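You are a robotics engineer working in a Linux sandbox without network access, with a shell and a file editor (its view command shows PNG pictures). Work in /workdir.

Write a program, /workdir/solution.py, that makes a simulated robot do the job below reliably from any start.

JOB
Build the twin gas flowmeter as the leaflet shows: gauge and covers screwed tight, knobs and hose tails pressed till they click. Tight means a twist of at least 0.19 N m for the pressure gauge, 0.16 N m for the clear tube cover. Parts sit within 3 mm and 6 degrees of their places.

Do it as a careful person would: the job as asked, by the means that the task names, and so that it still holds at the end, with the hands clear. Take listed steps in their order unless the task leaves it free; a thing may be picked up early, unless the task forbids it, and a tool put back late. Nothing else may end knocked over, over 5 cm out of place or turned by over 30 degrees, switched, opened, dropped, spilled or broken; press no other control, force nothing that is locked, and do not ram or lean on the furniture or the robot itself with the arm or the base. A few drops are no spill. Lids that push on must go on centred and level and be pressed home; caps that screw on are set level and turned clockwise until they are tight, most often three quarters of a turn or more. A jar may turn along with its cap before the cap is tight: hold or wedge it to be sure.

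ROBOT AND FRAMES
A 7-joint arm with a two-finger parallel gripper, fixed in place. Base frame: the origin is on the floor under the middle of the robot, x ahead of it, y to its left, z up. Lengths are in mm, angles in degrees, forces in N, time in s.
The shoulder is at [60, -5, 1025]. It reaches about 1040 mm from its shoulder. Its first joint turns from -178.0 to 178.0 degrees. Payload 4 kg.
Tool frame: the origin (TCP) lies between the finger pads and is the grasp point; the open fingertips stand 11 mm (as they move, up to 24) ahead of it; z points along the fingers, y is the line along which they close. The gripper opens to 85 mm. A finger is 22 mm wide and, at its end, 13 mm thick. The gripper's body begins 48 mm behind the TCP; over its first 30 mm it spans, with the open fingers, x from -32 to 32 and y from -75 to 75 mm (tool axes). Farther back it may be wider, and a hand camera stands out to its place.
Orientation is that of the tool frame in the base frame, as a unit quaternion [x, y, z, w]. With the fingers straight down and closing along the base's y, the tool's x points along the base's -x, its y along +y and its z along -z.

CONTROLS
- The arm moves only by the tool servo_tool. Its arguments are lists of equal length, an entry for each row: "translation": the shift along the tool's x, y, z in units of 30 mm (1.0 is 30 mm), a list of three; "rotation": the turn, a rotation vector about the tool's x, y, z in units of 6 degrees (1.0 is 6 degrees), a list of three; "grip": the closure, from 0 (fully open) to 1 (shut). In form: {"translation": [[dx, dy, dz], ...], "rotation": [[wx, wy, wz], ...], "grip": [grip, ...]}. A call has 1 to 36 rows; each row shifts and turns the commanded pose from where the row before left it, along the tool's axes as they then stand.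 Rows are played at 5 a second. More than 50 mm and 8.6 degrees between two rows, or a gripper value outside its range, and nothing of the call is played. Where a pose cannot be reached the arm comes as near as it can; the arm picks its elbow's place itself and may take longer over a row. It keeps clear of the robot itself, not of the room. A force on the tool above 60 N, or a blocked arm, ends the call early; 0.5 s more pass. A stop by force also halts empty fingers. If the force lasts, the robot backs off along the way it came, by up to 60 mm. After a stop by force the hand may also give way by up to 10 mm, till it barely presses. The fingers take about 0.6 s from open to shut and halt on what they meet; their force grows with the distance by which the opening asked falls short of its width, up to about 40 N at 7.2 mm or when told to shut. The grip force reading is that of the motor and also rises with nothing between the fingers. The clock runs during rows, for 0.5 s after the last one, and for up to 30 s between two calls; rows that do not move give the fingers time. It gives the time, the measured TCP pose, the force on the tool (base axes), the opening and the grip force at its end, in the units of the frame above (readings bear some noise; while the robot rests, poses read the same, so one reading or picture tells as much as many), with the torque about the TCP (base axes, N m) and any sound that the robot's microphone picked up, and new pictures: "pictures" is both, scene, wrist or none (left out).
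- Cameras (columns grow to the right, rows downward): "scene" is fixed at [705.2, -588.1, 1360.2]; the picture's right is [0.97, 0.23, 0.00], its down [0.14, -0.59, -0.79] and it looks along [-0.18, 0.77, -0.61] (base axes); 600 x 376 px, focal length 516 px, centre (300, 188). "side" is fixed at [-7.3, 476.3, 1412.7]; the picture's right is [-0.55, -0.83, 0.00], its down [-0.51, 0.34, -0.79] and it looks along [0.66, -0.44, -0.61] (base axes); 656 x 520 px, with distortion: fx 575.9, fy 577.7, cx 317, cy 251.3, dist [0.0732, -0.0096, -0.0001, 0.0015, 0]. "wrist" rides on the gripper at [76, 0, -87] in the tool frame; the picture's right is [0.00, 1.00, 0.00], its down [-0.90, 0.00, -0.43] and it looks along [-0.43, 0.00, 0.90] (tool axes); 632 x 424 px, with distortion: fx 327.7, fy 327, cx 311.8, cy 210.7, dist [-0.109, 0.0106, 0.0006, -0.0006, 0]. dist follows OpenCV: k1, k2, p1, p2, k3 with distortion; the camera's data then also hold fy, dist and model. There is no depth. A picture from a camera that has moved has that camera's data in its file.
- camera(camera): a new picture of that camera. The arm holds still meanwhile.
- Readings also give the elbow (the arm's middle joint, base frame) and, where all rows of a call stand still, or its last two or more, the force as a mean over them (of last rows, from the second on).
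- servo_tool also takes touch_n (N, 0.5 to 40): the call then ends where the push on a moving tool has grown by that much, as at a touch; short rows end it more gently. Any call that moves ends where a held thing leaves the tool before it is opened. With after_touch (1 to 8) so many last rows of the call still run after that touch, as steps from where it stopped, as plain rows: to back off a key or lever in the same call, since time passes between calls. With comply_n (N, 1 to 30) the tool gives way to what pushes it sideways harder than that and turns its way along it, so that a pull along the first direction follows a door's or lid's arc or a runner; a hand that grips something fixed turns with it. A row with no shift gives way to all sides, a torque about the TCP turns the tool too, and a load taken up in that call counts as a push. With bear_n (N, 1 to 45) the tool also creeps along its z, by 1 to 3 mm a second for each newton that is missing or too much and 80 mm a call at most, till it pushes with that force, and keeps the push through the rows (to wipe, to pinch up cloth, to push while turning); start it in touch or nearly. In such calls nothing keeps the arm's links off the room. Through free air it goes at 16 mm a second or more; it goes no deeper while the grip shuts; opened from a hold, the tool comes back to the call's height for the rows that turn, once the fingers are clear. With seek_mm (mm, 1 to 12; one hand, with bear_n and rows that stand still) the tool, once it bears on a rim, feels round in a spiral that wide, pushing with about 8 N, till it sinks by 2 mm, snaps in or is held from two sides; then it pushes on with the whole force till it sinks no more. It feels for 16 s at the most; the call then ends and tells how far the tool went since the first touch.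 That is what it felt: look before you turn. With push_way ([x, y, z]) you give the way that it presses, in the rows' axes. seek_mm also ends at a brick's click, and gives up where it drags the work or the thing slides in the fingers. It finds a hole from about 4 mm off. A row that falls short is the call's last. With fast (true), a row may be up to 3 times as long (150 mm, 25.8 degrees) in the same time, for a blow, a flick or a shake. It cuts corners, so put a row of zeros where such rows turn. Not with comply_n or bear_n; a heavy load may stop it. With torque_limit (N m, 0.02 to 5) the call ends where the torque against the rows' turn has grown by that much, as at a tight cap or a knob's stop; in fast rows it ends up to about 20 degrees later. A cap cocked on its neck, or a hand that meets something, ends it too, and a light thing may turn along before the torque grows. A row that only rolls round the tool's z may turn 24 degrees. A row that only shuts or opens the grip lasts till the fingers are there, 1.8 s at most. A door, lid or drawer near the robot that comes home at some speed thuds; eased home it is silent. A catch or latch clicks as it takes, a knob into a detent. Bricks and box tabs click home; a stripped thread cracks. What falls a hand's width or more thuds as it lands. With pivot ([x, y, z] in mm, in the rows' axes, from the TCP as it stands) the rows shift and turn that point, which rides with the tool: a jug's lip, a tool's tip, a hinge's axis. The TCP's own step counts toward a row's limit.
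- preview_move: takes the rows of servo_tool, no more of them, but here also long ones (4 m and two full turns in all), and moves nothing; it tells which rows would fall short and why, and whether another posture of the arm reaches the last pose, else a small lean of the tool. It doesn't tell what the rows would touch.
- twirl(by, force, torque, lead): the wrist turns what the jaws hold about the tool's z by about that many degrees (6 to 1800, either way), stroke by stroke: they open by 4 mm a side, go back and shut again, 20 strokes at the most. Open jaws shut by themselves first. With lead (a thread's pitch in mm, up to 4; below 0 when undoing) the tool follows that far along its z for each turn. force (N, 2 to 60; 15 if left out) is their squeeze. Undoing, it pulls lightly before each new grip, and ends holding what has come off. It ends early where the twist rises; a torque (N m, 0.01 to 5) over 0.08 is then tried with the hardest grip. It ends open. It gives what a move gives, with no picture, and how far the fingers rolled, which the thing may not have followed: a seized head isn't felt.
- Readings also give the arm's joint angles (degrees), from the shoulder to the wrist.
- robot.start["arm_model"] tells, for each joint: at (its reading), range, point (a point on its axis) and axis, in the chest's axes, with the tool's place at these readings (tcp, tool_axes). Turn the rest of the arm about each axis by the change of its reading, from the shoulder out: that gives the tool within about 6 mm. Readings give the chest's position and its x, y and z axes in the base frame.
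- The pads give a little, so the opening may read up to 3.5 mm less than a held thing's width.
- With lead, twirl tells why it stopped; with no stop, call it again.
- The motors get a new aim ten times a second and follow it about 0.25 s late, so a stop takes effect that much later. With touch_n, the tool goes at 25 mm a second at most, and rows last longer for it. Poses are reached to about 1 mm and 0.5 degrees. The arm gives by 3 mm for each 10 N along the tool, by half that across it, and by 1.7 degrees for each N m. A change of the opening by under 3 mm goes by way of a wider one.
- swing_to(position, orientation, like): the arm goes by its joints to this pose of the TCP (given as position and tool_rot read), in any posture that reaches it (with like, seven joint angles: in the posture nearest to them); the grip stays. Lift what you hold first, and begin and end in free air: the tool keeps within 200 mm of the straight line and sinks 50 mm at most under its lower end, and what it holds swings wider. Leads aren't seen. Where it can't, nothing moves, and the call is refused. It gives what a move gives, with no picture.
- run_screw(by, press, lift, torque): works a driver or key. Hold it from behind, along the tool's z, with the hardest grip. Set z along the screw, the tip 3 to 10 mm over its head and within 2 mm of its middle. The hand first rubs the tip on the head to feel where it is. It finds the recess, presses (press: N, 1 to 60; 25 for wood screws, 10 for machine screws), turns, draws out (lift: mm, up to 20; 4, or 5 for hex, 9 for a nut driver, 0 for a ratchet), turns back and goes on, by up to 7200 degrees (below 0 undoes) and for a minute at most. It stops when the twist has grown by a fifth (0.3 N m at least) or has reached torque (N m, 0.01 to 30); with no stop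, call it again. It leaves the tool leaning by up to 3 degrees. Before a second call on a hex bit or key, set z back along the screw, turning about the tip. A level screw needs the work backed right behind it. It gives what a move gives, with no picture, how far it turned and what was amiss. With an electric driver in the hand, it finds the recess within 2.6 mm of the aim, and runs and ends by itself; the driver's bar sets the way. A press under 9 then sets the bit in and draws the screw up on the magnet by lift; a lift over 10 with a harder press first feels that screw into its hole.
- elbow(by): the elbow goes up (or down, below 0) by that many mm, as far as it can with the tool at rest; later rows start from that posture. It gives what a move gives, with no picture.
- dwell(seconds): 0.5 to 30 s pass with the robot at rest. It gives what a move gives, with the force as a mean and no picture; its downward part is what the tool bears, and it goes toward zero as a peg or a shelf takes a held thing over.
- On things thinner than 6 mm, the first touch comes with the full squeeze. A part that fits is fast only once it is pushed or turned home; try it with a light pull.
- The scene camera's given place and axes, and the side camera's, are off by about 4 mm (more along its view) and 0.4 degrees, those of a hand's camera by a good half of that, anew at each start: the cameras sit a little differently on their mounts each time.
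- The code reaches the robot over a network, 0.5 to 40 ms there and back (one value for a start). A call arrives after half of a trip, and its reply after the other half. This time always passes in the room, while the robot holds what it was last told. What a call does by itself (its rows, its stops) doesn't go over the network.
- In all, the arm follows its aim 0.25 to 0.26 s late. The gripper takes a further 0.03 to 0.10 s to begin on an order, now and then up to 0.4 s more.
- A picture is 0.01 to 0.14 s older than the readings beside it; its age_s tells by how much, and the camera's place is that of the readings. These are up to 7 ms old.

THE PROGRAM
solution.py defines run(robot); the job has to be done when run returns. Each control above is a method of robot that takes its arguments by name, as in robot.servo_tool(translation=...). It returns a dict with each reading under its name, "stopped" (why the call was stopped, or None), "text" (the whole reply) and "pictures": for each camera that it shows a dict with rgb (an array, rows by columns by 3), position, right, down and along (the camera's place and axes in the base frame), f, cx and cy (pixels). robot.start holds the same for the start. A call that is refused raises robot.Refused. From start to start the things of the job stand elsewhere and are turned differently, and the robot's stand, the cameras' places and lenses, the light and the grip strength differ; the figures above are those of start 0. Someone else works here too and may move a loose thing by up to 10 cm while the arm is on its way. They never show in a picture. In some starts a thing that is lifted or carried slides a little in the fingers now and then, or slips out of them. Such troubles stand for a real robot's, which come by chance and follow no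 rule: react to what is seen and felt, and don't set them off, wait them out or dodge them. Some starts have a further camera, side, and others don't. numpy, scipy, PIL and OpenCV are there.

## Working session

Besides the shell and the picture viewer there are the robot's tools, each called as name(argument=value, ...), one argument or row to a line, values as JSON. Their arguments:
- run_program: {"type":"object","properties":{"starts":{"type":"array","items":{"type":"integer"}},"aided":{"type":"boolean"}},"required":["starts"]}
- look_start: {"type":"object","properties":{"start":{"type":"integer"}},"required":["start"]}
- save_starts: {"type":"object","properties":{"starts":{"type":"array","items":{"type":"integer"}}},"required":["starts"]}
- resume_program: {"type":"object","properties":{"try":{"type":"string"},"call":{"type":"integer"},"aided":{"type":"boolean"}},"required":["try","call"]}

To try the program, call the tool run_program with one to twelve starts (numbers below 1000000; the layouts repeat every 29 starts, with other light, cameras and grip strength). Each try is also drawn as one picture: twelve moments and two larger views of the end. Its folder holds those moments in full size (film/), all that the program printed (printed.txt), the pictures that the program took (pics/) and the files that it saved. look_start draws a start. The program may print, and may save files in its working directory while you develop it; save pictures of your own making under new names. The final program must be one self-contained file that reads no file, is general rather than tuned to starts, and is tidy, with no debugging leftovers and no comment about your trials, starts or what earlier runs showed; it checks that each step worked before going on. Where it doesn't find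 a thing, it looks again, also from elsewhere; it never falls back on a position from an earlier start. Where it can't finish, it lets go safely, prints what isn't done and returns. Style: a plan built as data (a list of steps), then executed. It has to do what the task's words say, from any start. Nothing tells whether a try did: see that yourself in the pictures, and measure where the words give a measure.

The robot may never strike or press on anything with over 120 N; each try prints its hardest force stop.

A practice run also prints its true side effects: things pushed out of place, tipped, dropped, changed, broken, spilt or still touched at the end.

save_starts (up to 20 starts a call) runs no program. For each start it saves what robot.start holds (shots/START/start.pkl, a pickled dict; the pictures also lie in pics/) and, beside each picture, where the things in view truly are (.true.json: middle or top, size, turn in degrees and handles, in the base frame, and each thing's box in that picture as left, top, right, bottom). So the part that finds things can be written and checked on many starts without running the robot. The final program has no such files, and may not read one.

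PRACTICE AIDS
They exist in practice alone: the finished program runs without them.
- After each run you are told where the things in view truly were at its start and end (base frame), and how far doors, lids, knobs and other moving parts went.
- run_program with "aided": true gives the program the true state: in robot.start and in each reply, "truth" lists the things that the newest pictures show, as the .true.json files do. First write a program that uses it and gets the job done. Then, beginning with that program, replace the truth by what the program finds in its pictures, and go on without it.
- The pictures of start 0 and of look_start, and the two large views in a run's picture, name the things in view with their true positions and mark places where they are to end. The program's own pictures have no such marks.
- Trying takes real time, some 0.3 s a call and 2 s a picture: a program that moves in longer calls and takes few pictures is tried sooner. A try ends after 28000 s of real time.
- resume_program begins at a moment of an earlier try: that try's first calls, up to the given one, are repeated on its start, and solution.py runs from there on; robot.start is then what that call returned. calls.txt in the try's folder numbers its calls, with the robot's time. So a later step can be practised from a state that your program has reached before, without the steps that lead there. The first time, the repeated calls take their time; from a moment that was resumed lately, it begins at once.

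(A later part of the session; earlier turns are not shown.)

run_program(
  starts=[276,277,278,279,280,281,282,283,284,285],
)

```text
start 276: the program ran to its end; ended at 1446 s after 747 calls; force stops 0; side effects: none; picture: runs/039_start276/film.png
truly, at the start (base frame, mm): gas block middle [698.0, 126.0, 768.0], turned 113.0 degrees; rubber seal cup middle [541.0, 439.0, 769.0], turned -136.0 degrees; scale tube middle [547.0, 483.0, 784.0], turned -46.0 degrees; red float middle [591.0, 255.0, 749.0], turned 144.0 degrees; white tube stopper middle [677.0, 355.0, 750.0], turned 105.0 degrees; rubber seal cup middle [492.0, 236.0, 769.0], turned -36.0 degrees; scale tube middle [592.0, 437.0, 784.0], turned -46.0 degrees; red float middle [492.0, 608.0, 749.0], turned 91.0 degrees; white tube stopper middle [327.0, 311.0, 750.0], turned 61.0 degrees; pressure gauge middle [436.0, 329.0, 776.0], turned -46.0 degrees; clear tube cover middle [458.0, 403.0, 811.0], turned 166.0 degrees; green valve knob middle [369.0, 371.0, 769.0], turned 94.0 degrees; brass hose tail middle [300.0, 437.0, 760.0], turned -11.0 degrees; clear tube cover middle [647.0, 401.0, 811.0], turned -64.0 degrees; green valve knob middle [578.0, 350.0, 769.0], turned 43.0 degrees; brass hose tail middle [585.0, 621.0, 760.0], turned 22.0 degrees
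truly, at the end (base frame, mm): gas block middle [698.0, 126.0, 768.0], turned 113.0 degrees; rubber seal cup middle [661.0, 178.0, 788.0], turned -163.0 degrees; scale tube middle [661.0, 177.0, 823.0], turned -73.0 degrees; red float middle [709.0, 63.0, 812.0], turned 43.0 degrees; white tube stopper middle [661.0, 178.0, 865.0], turned 42.0 degrees; rubber seal cup middle [710.0, 63.0, 788.0], turned -61.0 degrees; scale tube middle [710.0, 64.0, 823.0], turned -35.0 degrees; red float middle [660.0, 178.0, 812.0], turned 37.0 degrees; white tube stopper middle [710.0, 64.0, 865.0], turned 17.0 degrees; pressure gauge middle [686.0, 121.0, 803.0], turned -72.0 degrees; clear tube cover middle [710.0, 63.0, 831.0], turned 133.0 degrees; green valve knob middle [737.0, 115.0, 794.0], turned 123.0 degrees; brass hose tail middle [755.0, 73.0, 802.0], turned -21.0 degrees; clear tube cover middle [662.0, 178.0, 831.0], turned -76.0 degrees; green valve knob middle [718.0, 161.0, 794.0], turned 23.0 degrees; brass hose tail middle [700.0, 203.0, 802.0], turned 30.0 degrees
The flowmeter is built.

start 277: the program ran to its end; ended at 2048 s after 1041 calls; force stops 0; side effects: none; picture: runs/039_start277/film.png
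truly, at the start (base frame, mm): gas block middle [828.0, -28.0, 768.0], turned 118.0 degrees; rubber seal cup middle [401.0, 208.0, 769.0], turned -43.0 degrees; scale tube middle [549.0, 335.0, 784.0], turned -43.0 degrees; red float middle [354.0, 388.0, 749.0], turned 148.0 degrees; white tube stopper middle [445.0, 463.0, 750.0], turned 97.0 degrees; rubber seal cup middle [435.0, 250.0, 769.0], turned 59.0 degrees; scale tube middle [596.0, 292.0, 784.0], turned -43.0 degrees; red float middle [582.0, 364.0, 749.0], turned 1.0 degrees; white tube stopper middle [455.0, 49.0, 750.0], turned -46.0 degrees; pressure gauge middle [446.0, 176.0, 776.0], turned -43.0 degrees; clear tube cover middle [469.0, 359.0, 811.0], turned -128.0 degrees; green valve knob middle [384.0, 266.0, 769.0], turned -87.0 degrees; brass hose tail middle [559.0, 420.0, 760.0], turned 35.0 degrees; clear tube cover middle [509.0, 229.0, 811.0], turned -50.0 degrees; green valve knob middle [585.0, 150.0, 769.0], turned 149.0 degrees; brass hose tail middle [571.0, 50.0, 760.0], turned -38.0 degrees
truly, at the end (base frame, mm): gas block middle [828.0, -28.0, 768.0], turned 118.0 degrees; rubber seal cup middle [845.0, -90.0, 788.0], turned -173.0 degrees; scale tube middle [844.0, -90.0, 823.0], turned -143.0 degrees; red float middle [844.0, -91.0, 812.0], turned 170.0 degrees; white tube stopper middle [844.0, -90.0, 865.0], turned -22.0 degrees; rubber seal cup middle [787.0, 20.0, 788.0], turned 117.0 degrees; scale tube middle [787.0, 21.0, 823.0], turned -54.0 degrees; red float middle [788.0, 20.0, 812.0], turned 13.0 degrees; white tube stopper middle [788.0, 21.0, 865.0], turned -78.0 degrees; pressure gauge middle [816.0, -34.0, 803.0], turned -121.0 degrees; clear tube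 cover middle [787.0, 21.0, 831.0], turned 152.0 degrees; green valve knob middle [867.0, -36.0, 794.0], turned -54.0 degrees; brass hose tail middle [823.0, 49.0, 802.0], turned -46.0 degrees; clear tube cover middle [845.0, -89.0, 831.0], turned -19.0 degrees; green valve knob middle [844.0, 9.0, 794.0], turned 94.0 degrees; brass hose tail middle [888.0, -76.0, 802.0], turned -109.0 degrees
The flowmeter is built.

start 278: the program ran to its end; ended at 1573 s after 867 calls; force stops 0; side effects: none; picture: runs/039_start278/film.png
truly, at the start (base frame, mm): gas block middle [719.0, 77.0, 768.0], turned -178.0 degrees; rubber seal cup middle [409.0, 390.0, 769.0], turned 75.0 degrees; scale tube middle [445.0, 481.0, 784.0], turned -45.0 degrees; red float middle [354.0, 243.0, 749.0], turned 139.0 degrees; white tube stopper middle [602.0, 342.0, 750.0], turned 130.0 degrees; rubber seal cup middle [415.0, 545.0, 769.0], turned 43.0 degrees; scale tube middle [490.0, 436.0, 784.0], turned -45.0 degrees; red float middle [585.0, 251.0, 749.0], turned 176.0 degrees; white tube stopper middle [657.0, 270.0, 750.0], turned 155.0 degrees; pressure gauge middle [335.0, 326.0, 776.0], turned -45.0 degrees; clear tube cover middle [378.0, 504.0, 811.0], turned 126.0 degrees; green valve knob middle [361.0, 436.0, 769.0], turned -18.0 degrees; brass hose tail middle [168.0, 321.0, 760.0], turned 151.0 degrees; clear tube cover middle [490.0, 371.0, 811.0], turned -39.0 degrees; green valve knob middle [317.0, 400.0, 769.0], turned -138.0 degrees; brass hose tail middle [427.0, 128.0, 760.0], turned -28.0 degrees
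truly, at the end (base frame, mm): gas block middle [719.0, 77.0, 768.0], turned -178.0 degrees; rubber seal cup middle [657.0, 62.0, 788.0], turned 60.0 degrees; scale tube middle [656.0, 62.0, 823.0], turned -60.0 degrees; red float middle [657.0, 62.0, 812.0], turned 117.0 degrees; white tube stopper middle [782.0, 66.0, 865.0], turned 73.0 degrees; rubber seal cup middle [782.0, 66.0, 788.0], turned -160.0 degrees; scale tube middle [782.0, 66.0, 823.0], turned 5.0 degrees; red float middle [781.0, 66.0, 812.0], turned -133.0 degrees; white tube stopper middle [657.0, 62.0, 865.0], turned 141.0 degrees; pressure gauge middle [719.0, 64.0, 803.0], turned -85.0 degrees; clear tube cover middle [657.0, 62.0, 831.0], turned 80.0 degrees; green valve knob middle [743.0, 110.0, 794.0], turned -55.0 degrees; brass hose tail middle [788.0, 111.0, 802.0], turned -157.0 degrees; clear tube cover middle [781.0, 66.0, 831.0], turned -119.0 degrees; green valve knob middle [693.0, 108.0, 794.0], turned 174.0 degrees; brass hose tail middle [648.0, 106.0, 802.0], turned -35.0 degrees
put the stopper on the left tube: the fingers did not close on the stopper
The flowmeter is built.

start 279: the program ran to its end; ended at 1570 s after 831 calls; force stops 0; side effects: none; picture: runs/039_start279/film.png
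truly, at the start (base frame, mm): gas block middle [746.0, 115.0, 768.0], turned 8.0 degrees; rubber seal cup middle [612.0, 365.0, 769.0], turned -37.0 degrees; scale tube middle [622.0, 413.0, 784.0], turned -45.0 degrees; red float middle [390.0, 289.0, 749.0], turned 166.0 degrees; white tube stopper middle [475.0, 447.0, 750.0], turned 150.0 degrees; rubber seal cup middle [626.0, 260.0, 769.0], turned 95.0 degrees; scale tube middle [667.0, 368.0, 784.0], turned -45.0 degrees; red float middle [409.0, 273.0, 749.0], turned -49.0 degrees; white tube stopper middle [378.0, 248.0, 750.0], turned 31.0 degrees; pressure gauge middle [513.0, 258.0, 776.0], turned -45.0 degrees; clear tube cover middle [560.0, 327.0, 811.0], turned 26.0 degrees; green valve knob middle [588.0, 195.0, 769.0], turned 173.0 degrees; brass hose tail middle [635.0, 514.0, 760.0], turned -174.0 degrees; clear tube cover middle [713.0, 318.0, 811.0], turned -45.0 degrees; green valve knob middle [640.0, 335.0, 769.0], turned 63.0 degrees; brass hose tail middle [517.0, 498.0, 760.0], turned -66.0 degrees
truly, at the end (base frame, mm): gas block middle [746.0, 115.0, 768.0], turned 8.0 degrees; rubber seal cup middle [806.0, 137.0, 788.0], turned -27.0 degrees; scale tube middle [682.0, 120.0, 823.0], turned -70.0 degrees; red float middle [806.0, 137.0, 812.0], turned -91.0 degrees; white tube stopper middle [806.0, 138.0, 865.0], turned 39.0 degrees; rubber seal cup middle [683.0, 120.0, 788.0], turned 82.0 degrees; scale tube middle [806.0, 137.0, 823.0], turned -36.0 degrees; red float middle [682.0, 120.0, 812.0], turned 5.0 degrees; white tube stopper middle [683.0, 120.0, 865.0], turned 4.0 degrees; pressure gauge middle [744.0, 128.0, 803.0], turned -57.0 degrees; clear tube cover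 middle [683.0, 120.0, 831.0], turned 5.0 degrees; green valve knob middle [726.0, 80.0, 794.0], turned -170.0 degrees; brass hose tail middle [820.0, 94.0, 802.0], turned 150.0 degrees; clear tube cover middle [805.0, 137.0, 831.0], turned -54.0 degrees; green valve knob middle [775.0, 88.0, 794.0], turned -130.0 degrees; brass hose tail middle [681.0, 74.0, 802.0], turned -106.0 degrees
The flowmeter is built.

start 280: the program ran to its end; ended at 1357 s after 726 calls; force stops 0; side effects: none; picture: runs/039_start280/film.png
truly, at the start (base frame, mm): gas block middle [730.0, 43.0, 768.0], turned -119.0 degrees; rubber seal cup middle [539.0, 142.0, 769.0], turned -92.0 degrees; scale tube middle [587.0, 378.0, 784.0], turned -45.0 degrees; red float middle [747.0, 317.0, 749.0], turned -97.0 degrees; white tube stopper middle [325.0, 283.0, 750.0], turned 171.0 degrees; rubber seal cup middle [682.0, 307.0, 769.0], turned -102.0 degrees; scale tube middle [632.0, 332.0, 784.0], turned -45.0 degrees; red float middle [759.0, 284.0, 749.0], turned 37.0 degrees; white tube stopper middle [388.0, 196.0, 750.0], turned -26.0 degrees; pressure gauge middle [477.0, 223.0, 776.0], turned -45.0 degrees; clear tube cover middle [469.0, 320.0, 811.0], turned -9.0 degrees; green valve knob middle [447.0, 257.0, 769.0], turned 122.0 degrees; brass hose tail middle [567.0, 56.0, 760.0], turned -173.0 degrees; clear tube cover middle [546.0, 431.0, 811.0], turned 72.0 degrees; green valve knob middle [632.0, 258.0, 769.0], turned -11.0 degrees; brass hose tail middle [318.0, 238.0, 760.0], turned 43.0 degrees
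truly, at the end (base frame, mm): gas block middle [730.0, 43.0, 768.0], turned -118.0 degrees; rubber seal cup middle [712.0, -18.0, 788.0], turned -110.0 degrees; scale tube middle [712.0, -18.0, 823.0], turned -127.0 degrees; red float middle [712.0, -18.0, 812.0], turned -135.0 degrees; white tube stopper middle [771.0, 92.0, 865.0], turned 28.0 degrees; rubber seal cup middle [771.0, 92.0, 788.0], turned -105.0 degrees; scale tube middle [771.0, 92.0, 823.0], turned -68.0 degrees; red float middle [771.0, 92.0, 812.0], turned 54.0 degrees; white tube stopper middle [712.0, -18.0, 865.0], turned -57.0 degrees; pressure gauge middle [742.0, 37.0, 803.0], turned -6.0 degrees; clear tube cover middle [712.0, -18.0, 831.0], turned -43.0 degrees; green valve knob middle [690.0, 36.0, 794.0], turned 27.0 degrees; brass hose tail middle [669.0, -3.0, 802.0], turned -179.0 degrees; clear tube cover middle [771.0, 91.0, 831.0], turned 62.0 degrees; green valve knob middle [714.0, 80.0, 794.0], turned -58.0 degrees; brass hose tail middle [736.0, 120.0, 802.0], turned 132.0 degrees
The flowmeter is built.

start 281: the program ran to its end; ended at 1278 s after 701 calls; force stops 0; side effects: none; picture: runs/039_start281/film.png
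truly, at the start (base frame, mm): gas block middle [670.0, 121.0, 768.0], turned -176.0 degrees; rubber seal cup middle [278.0, 340.0, 769.0], turned -63.0 degrees; scale tube middle [481.0, 413.0, 784.0], turned -45.0 degrees; red float middle [527.0, 202.0, 749.0], turned -129.0 degrees; white tube stopper middle [489.0, 511.0, 750.0], turned 46.0 degrees; rubber seal cup middle [506.0, 290.0, 769.0], turned 60.0 degrees; scale tube middle [526.0, 368.0, 784.0], turned -45.0 degrees; red float middle [327.0, 476.0, 749.0], turned -109.0 degrees; white tube stopper middle [403.0, 537.0, 750.0], turned -141.0 degrees; pressure gauge middle [371.0, 258.0, 776.0], turned -45.0 degrees; clear tube cover middle [569.0, 318.0, 811.0], turned 89.0 degrees; green valve knob middle [315.0, 365.0, 769.0], turned 31.0 degrees; brass hose tail middle [376.0, 114.0, 760.0], turned -132.0 degrees; clear tube cover middle [414.0, 216.0, 811.0], turned -57.0 degrees; green valve knob middle [399.0, 400.0, 769.0], turned 22.0 degrees; brass hose tail middle [508.0, 7.0, 760.0], turned 68.0 degrees
truly, at the end (base frame, mm): gas block middle [670.0, 121.0, 768.0], turned -176.0 degrees; rubber seal cup middle [609.0, 103.0, 788.0], turned -111.0 degrees; scale tube middle [608.0, 104.0, 823.0], turned -79.0 degrees; red float middle [609.0, 104.0, 812.0], turned -68.0 degrees; white tube stopper middle [732.0, 113.0, 865.0], turned 6.0 degrees; rubber seal cup middle [732.0, 113.0, 788.0], turned 27.0 degrees; scale tube middle [732.0, 113.0, 823.0], turned -121.0 degrees; red float middle [733.0, 113.0, 812.0], turned 179.0 degrees; white tube stopper middle [609.0, 104.0, 865.0], turned 172.0 degrees; pressure gauge middle [671.0, 108.0, 803.0], turned 9.0 degrees; clear tube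 cover middle [733.0, 112.0, 831.0], turned 74.0 degrees; green valve knob middle [643.0, 151.0, 794.0], turned -49.0 degrees; brass hose tail middle [598.0, 148.0, 802.0], turned -137.0 degrees; clear tube cover middle [609.0, 103.0, 831.0], turned -71.0 degrees; green valve knob middle [693.0, 155.0, 794.0], turned 6.0 degrees; brass hose tail middle [738.0, 158.0, 802.0], turned 172.0 degrees
The flowmeter is built.

start 282: the program ran to its end; ended at 1688 s after 910 calls; force stops 0; side effects: none; picture: runs/039_start282/film.png
truly, at the start (base frame, mm): gas block middle [714.0, -4.0, 768.0], turned 156.0 degrees; rubber seal cup middle [413.0, 290.0, 770.0], turned 75.0 degrees; scale tube middle [495.0, 390.0, 784.0], turned -44.0 degrees; red float middle [567.0, 392.0, 749.0], turned 166.0 degrees; white tube stopper middle [291.0, 347.0, 750.0], turned 79.0 degrees; rubber seal cup middle [484.0, 233.0, 769.0], turned 138.0 degrees; scale tube middle [541.0, 346.0, 784.0], turned -44.0 degrees; red float middle [518.0, 54.0, 749.0], turned 16.0 degrees; white tube stopper middle [729.0, 243.0, 750.0], turned 145.0 degrees; pressure gauge middle [389.0, 232.0, 776.0], turned -44.0 degrees; clear tube cover middle [433.0, 416.0, 811.0], turned 134.0 degrees; green valve knob middle [412.0, 369.0, 769.0], turned 177.0 degrees; brass hose tail middle [294.0, 207.0, 760.0], turned 177.0 degrees; clear tube cover middle [585.0, 318.0, 811.0], turned 37.0 degrees; green valve knob middle [533.0, 283.0, 769.0], turned -126.0 degrees; brass hose tail middle [639.0, 236.0, 760.0], turned 20.0 degrees
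truly, at the end (base frame, mm): gas block middle [714.0, -5.0, 768.0], turned 157.0 degrees; rubber seal cup middle [651.0, 8.0, 788.0], turned 30.0 degrees; scale tube middle [651.0, 7.0, 823.0], turned -54.0 degrees; red float middle [765.0, -42.0, 812.0], turned 10.0 degrees; white tube stopper middle [651.0, 7.0, 865.0], turned -51.0 degrees; rubber seal cup middle [765.0, -41.0, 788.0], turned 10.0 degrees; scale tube middle [765.0, -41.0, 823.0], turned -38.0 degrees; red float middle [651.0, 7.0, 812.0], turned 22.0 degrees; white tube stopper middle [765.0, -41.0, 865.0], turned 125.0 degrees; pressure gauge middle [709.0, -17.0, 803.0], turned -74.0 degrees; clear tube cover middle [652.0, 8.0, 831.0], turned 91.0 degrees; green valve knob middle [704.0, 34.0, 794.0], turned 165.0 degrees; brass hose tail middle [662.0, 52.0, 802.0], turned 140.0 degrees; clear tube cover middle [766.0, -42.0, 831.0], turned 32.0 degrees; green valve knob middle [750.0, 14.0, 794.0], turned -162.0 degrees; brass hose tail middle [791.0, -4.0, 802.0], turned -32.0 degrees
screw the left tube cover tight: the tube cover does not catch its thread
The flowmeter is built.

start 283: the program ran to its end; ended at 1563 s after 866 calls; force stops 0; side effects: none; picture: runs/039_start283/film.png
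truly, at the start (base frame, mm): gas block middle [709.0, -30.0, 768.0], turned -5.0 degrees; rubber seal cup middle [481.0, 241.0, 769.0], turned 173.0 degrees; scale tube middle [516.0, 378.0, 784.0], turned -45.0 degrees; red float middle [587.0, 198.0, 749.0], turned 31.0 degrees; white tube stopper middle [368.0, 419.0, 750.0], turned -98.0 degrees; rubber seal cup middle [409.0, 319.0, 769.0], turned 72.0 degrees; scale tube middle [561.0, 332.0, 784.0], turned -45.0 degrees; red float middle [317.0, 185.0, 749.0], turned 85.0 degrees; white tube stopper middle [287.0, 216.0, 750.0], turned 140.0 degrees; pressure gauge middle [407.0, 223.0, 776.0], turned -45.0 degrees; clear tube cover middle [429.0, 397.0, 811.0], turned 151.0 degrees; green valve knob middle [348.0, 332.0, 769.0], turned 138.0 degrees; brass hose tail middle [271.0, 339.0, 760.0], turned -150.0 degrees; clear tube cover middle [576.0, 267.0, 811.0], turned -115.0 degrees; green valve knob middle [496.0, 187.0, 769.0], turned -46.0 degrees; brass hose tail middle [659.0, 183.0, 760.0], turned 148.0 degrees
truly, at the end (base frame, mm): gas block middle [709.0, -30.0, 768.0], turned -5.0 degrees; rubber seal cup middle [771.0, -22.0, 788.0], turned -133.0 degrees; scale tube middle [648.0, -10.0, 823.0], turned -85.0 degrees; red float middle [771.0, -22.0, 812.0], turned 82.0 degrees; white tube stopper middle [771.0, -22.0, 865.0], turned -64.0 degrees; rubber seal cup middle [648.0, -10.0, 788.0], turned 19.0 degrees; scale tube middle [771.0, -22.0, 823.0], turned -138.0 degrees; red float middle [647.0, -10.0, 812.0], turned 58.0 degrees; white tube stopper middle [648.0, -11.0, 865.0], turned 95.0 degrees; pressure gauge middle [710.0, -16.0, 803.0], turned -75.0 degrees; clear tube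 cover middle [648.0, -11.0, 831.0], turned 103.0 degrees; green valve knob middle [681.0, -59.0, 794.0], turned 83.0 degrees; brass hose tail middle [636.0, -55.0, 802.0], turned 146.0 degrees; clear tube cover middle [772.0, -22.0, 831.0], turned -141.0 degrees; green valve knob middle [731.0, -63.0, 794.0], turned -80.0 degrees; brass hose tail middle [776.0, -67.0, 802.0], turned 125.0 degrees
drop the right float into its tube: the float slipped out of the fingers
The flowmeter is built.

start 284: the program ran to its end; ended at 1326 s after 752 calls; force stops 0; side effects: none; picture: runs/039_start284/film.png
truly, at the start (base frame, mm): gas block middle [676.0, 153.0, 768.0], turned -45.0 degrees; rubber seal cup middle [457.0, 252.0, 769.0], turned 60.0 degrees; scale tube middle [516.0, 448.0, 784.0], turned -45.0 degrees; red float middle [530.0, 527.0, 749.0], turned -114.0 degrees; white tube stopper middle [338.0, 274.0, 750.0], turned 151.0 degrees; rubber seal cup middle [506.0, 242.0, 769.0], turned 153.0 degrees; scale tube middle [561.0, 403.0, 784.0], turned -45.0 degrees; red float middle [573.0, 478.0, 749.0], turned -19.0 degrees; white tube stopper middle [392.0, 179.0, 750.0], turned -38.0 degrees; pressure gauge middle [407.0, 293.0, 776.0], turned -45.0 degrees; clear tube cover middle [418.0, 460.0, 811.0], turned 137.0 degrees; green valve knob middle [412.0, 390.0, 769.0], turned 60.0 degrees; brass hose tail middle [802.0, 274.0, 760.0], turned -107.0 degrees; clear tube cover middle [590.0, 320.0, 811.0], turned -17.0 degrees; green valve knob middle [346.0, 373.0, 769.0], turned -101.0 degrees; brass hose tail middle [629.0, 51.0, 760.0], turned 85.0 degrees
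truly, at the end (base frame, mm): gas block middle [676.0, 153.0, 768.0], turned -45.0 degrees; rubber seal cup middle [729.0, 119.0, 788.0], turned 17.0 degrees; scale tube middle [641.0, 206.0, 823.0], turned -60.0 degrees; red float middle [641.0, 206.0, 812.0], turned -152.0 degrees; white tube stopper middle [642.0, 207.0, 865.0], turned 113.0 degrees; rubber seal cup middle [642.0, 207.0, 788.0], turned 145.0 degrees; scale tube middle [729.0, 118.0, 823.0], turned -73.0 degrees; red float middle [729.0, 118.0, 812.0], turned -89.0 degrees; white tube stopper middle [729.0, 118.0, 865.0], turned 64.0 degrees; pressure gauge middle [686.0, 163.0, 803.0], turned -62.0 degrees; clear tube cover middle [642.0, 207.0, 831.0], turned 105.0 degrees; green valve knob middle [636.0, 149.0, 794.0], turned 6.0 degrees; brass hose tail middle [605.0, 180.0, 802.0], turned -59.0 degrees; clear tube cover middle [730.0, 119.0, 831.0], turned -32.0 degrees; green valve knob middle [672.0, 113.0, 794.0], turned -143.0 degrees; brass hose tail middle [704.0, 82.0, 802.0], turned 87.0 degrees
The flowmeter is built.

start 285: the program ran to its end; ended at 1644 s after 868 calls; force stops 0; side effects: none; picture: runs/039_start285/film.png
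truly, at the start (base frame, mm): gas block middle [765.0, 41.0, 768.0], turned -6.0 degrees; rubber seal cup middle [568.0, 228.0, 769.0], turned 86.0 degrees; scale tube middle [530.0, 380.0, 784.0], turned -45.0 degrees; red float middle [550.0, 106.0, 749.0], turned -125.0 degrees; white tube stopper middle [320.0, 385.0, 750.0], turned -100.0 degrees; rubber seal cup middle [454.0, 183.0, 769.0], turned -45.0 degrees; scale tube middle [575.0, 335.0, 784.0], turned -45.0 degrees; red float middle [699.0, 237.0, 749.0], turned 1.0 degrees; white tube stopper middle [333.0, 168.0, 750.0], turned 130.0 degrees; pressure gauge middle [419.0, 226.0, 776.0], turned -45.0 degrees; clear tube cover middle [480.0, 427.0, 811.0], turned -45.0 degrees; green valve knob middle [464.0, 372.0, 769.0], turned 5.0 degrees; brass hose tail middle [583.0, 437.0, 760.0], turned -40.0 degrees; clear tube cover middle [522.0, 192.0, 811.0], turned -98.0 degrees; green valve knob middle [324.0, 299.0, 769.0], turned -85.0 degrees; brass hose tail middle [369.0, 437.0, 760.0], turned -4.0 degrees
truly, at the end (base frame, mm): gas block middle [765.0, 41.0, 768.0], turned -6.0 degrees; rubber seal cup middle [828.0, 47.0, 788.0], turned -172.0 degrees; scale tube middle [705.0, 62.0, 823.0], turned -35.0 degrees; red float middle [705.0, 63.0, 812.0], turned -134.0 degrees; white tube stopper middle [828.0, 47.0, 865.0], turned -77.0 degrees; rubber seal cup middle [705.0, 61.0, 788.0], turned -58.0 degrees; scale tube middle [828.0, 47.0, 823.0], turned -120.0 degrees; red float middle [827.0, 47.0, 812.0], turned 18.0 degrees; white tube stopper middle [705.0, 62.0, 865.0], turned 105.0 degrees; pressure gauge middle [767.0, 54.0, 803.0], turned 22.0 degrees; clear tube cover middle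 [829.0, 47.0, 831.0], turned -47.0 degrees; green valve knob middle [787.0, 7.0, 794.0], turned -82.0 degrees; brass hose tail middle [832.0, 2.0, 802.0], turned -109.0 degrees; clear tube cover middle [705.0, 61.0, 831.0], turned -108.0 degrees; green valve knob middle [737.0, 12.0, 794.0], turned -112.0 degrees; brass hose tail middle [692.0, 17.0, 802.0], turned -57.0 degrees
drop the left float into its tube: the float is no longer where it was
The flowmeter is built.
```

View /workdir/runs/039_start282/film.png

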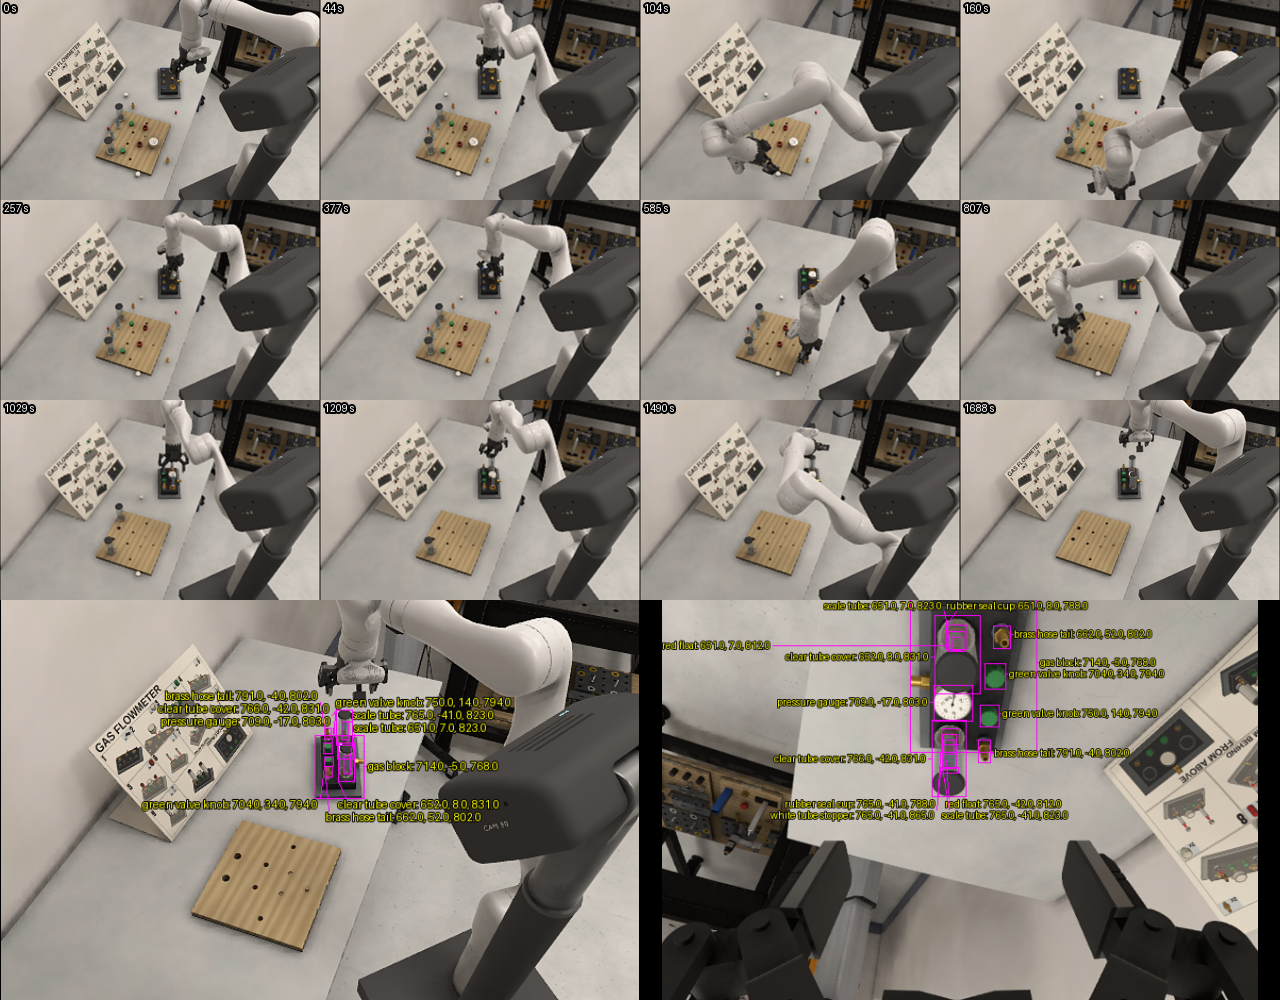

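View /workdir/runs/039_start283/film.png

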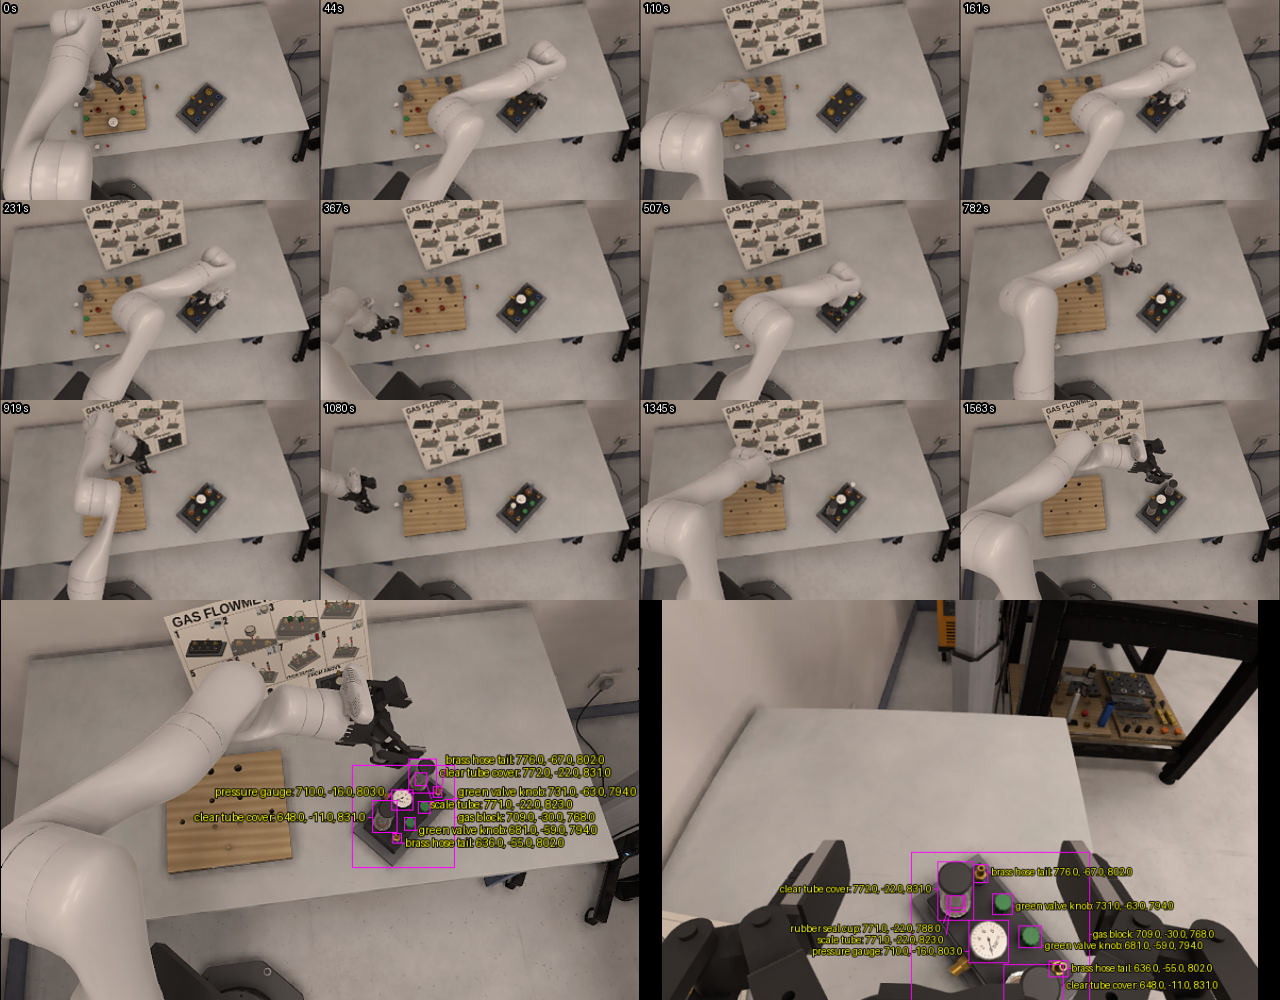

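```bash
cd /workdir; cmp solution.py runs/039_start285/solution.py && cmp solution.py runs/037_start256/solution.py && echo "same file as tried"; grep -nE "open\(|truth|pickle|imread|imwrite" solution.py; for r in runs/03[789]_start*; do grep -v "is built" $r/printed.txt | sed "s|^|$(basename $r): |"; done; grep -l "is built" runs/03[789]_start*/printed.txt | wc -l
```

```text
same file as tried
037_start256: seat the left seal cup: the fingers did not close on the seal cup
037_start259: stand the left scale tube in its cup: the scale tube does not sit in its place
038_start269: screw the pressure gauge tight: the pressure gauge slipped out of the fingers
038_start269: press the left hose tail till it clicks: the hose tail slipped out of the fingers
038_start270: press the right valve knob till it clicks: the valve knob is no longer where it was
038_start272: drop the right float into its tube: the float slipped out of the fingers
038_start274: drop the right float into its tube: the float is no longer where it was
038_start275: drop the right float into its tube: the tube cover slipped out of the fingers
038_start275: put the stopper on the right tube: the stopper slipped out of the fingers
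039_start278: put the stopper on the left tube: the fingers did not close on the stopper
039_start282: screw the left tube cover tight: the tube cover does not catch its thread
039_start283: drop the right float into its tube: the float slipped out of the fingers
039_start285: drop the left float into its tube: the float is no longer where it was
30
```

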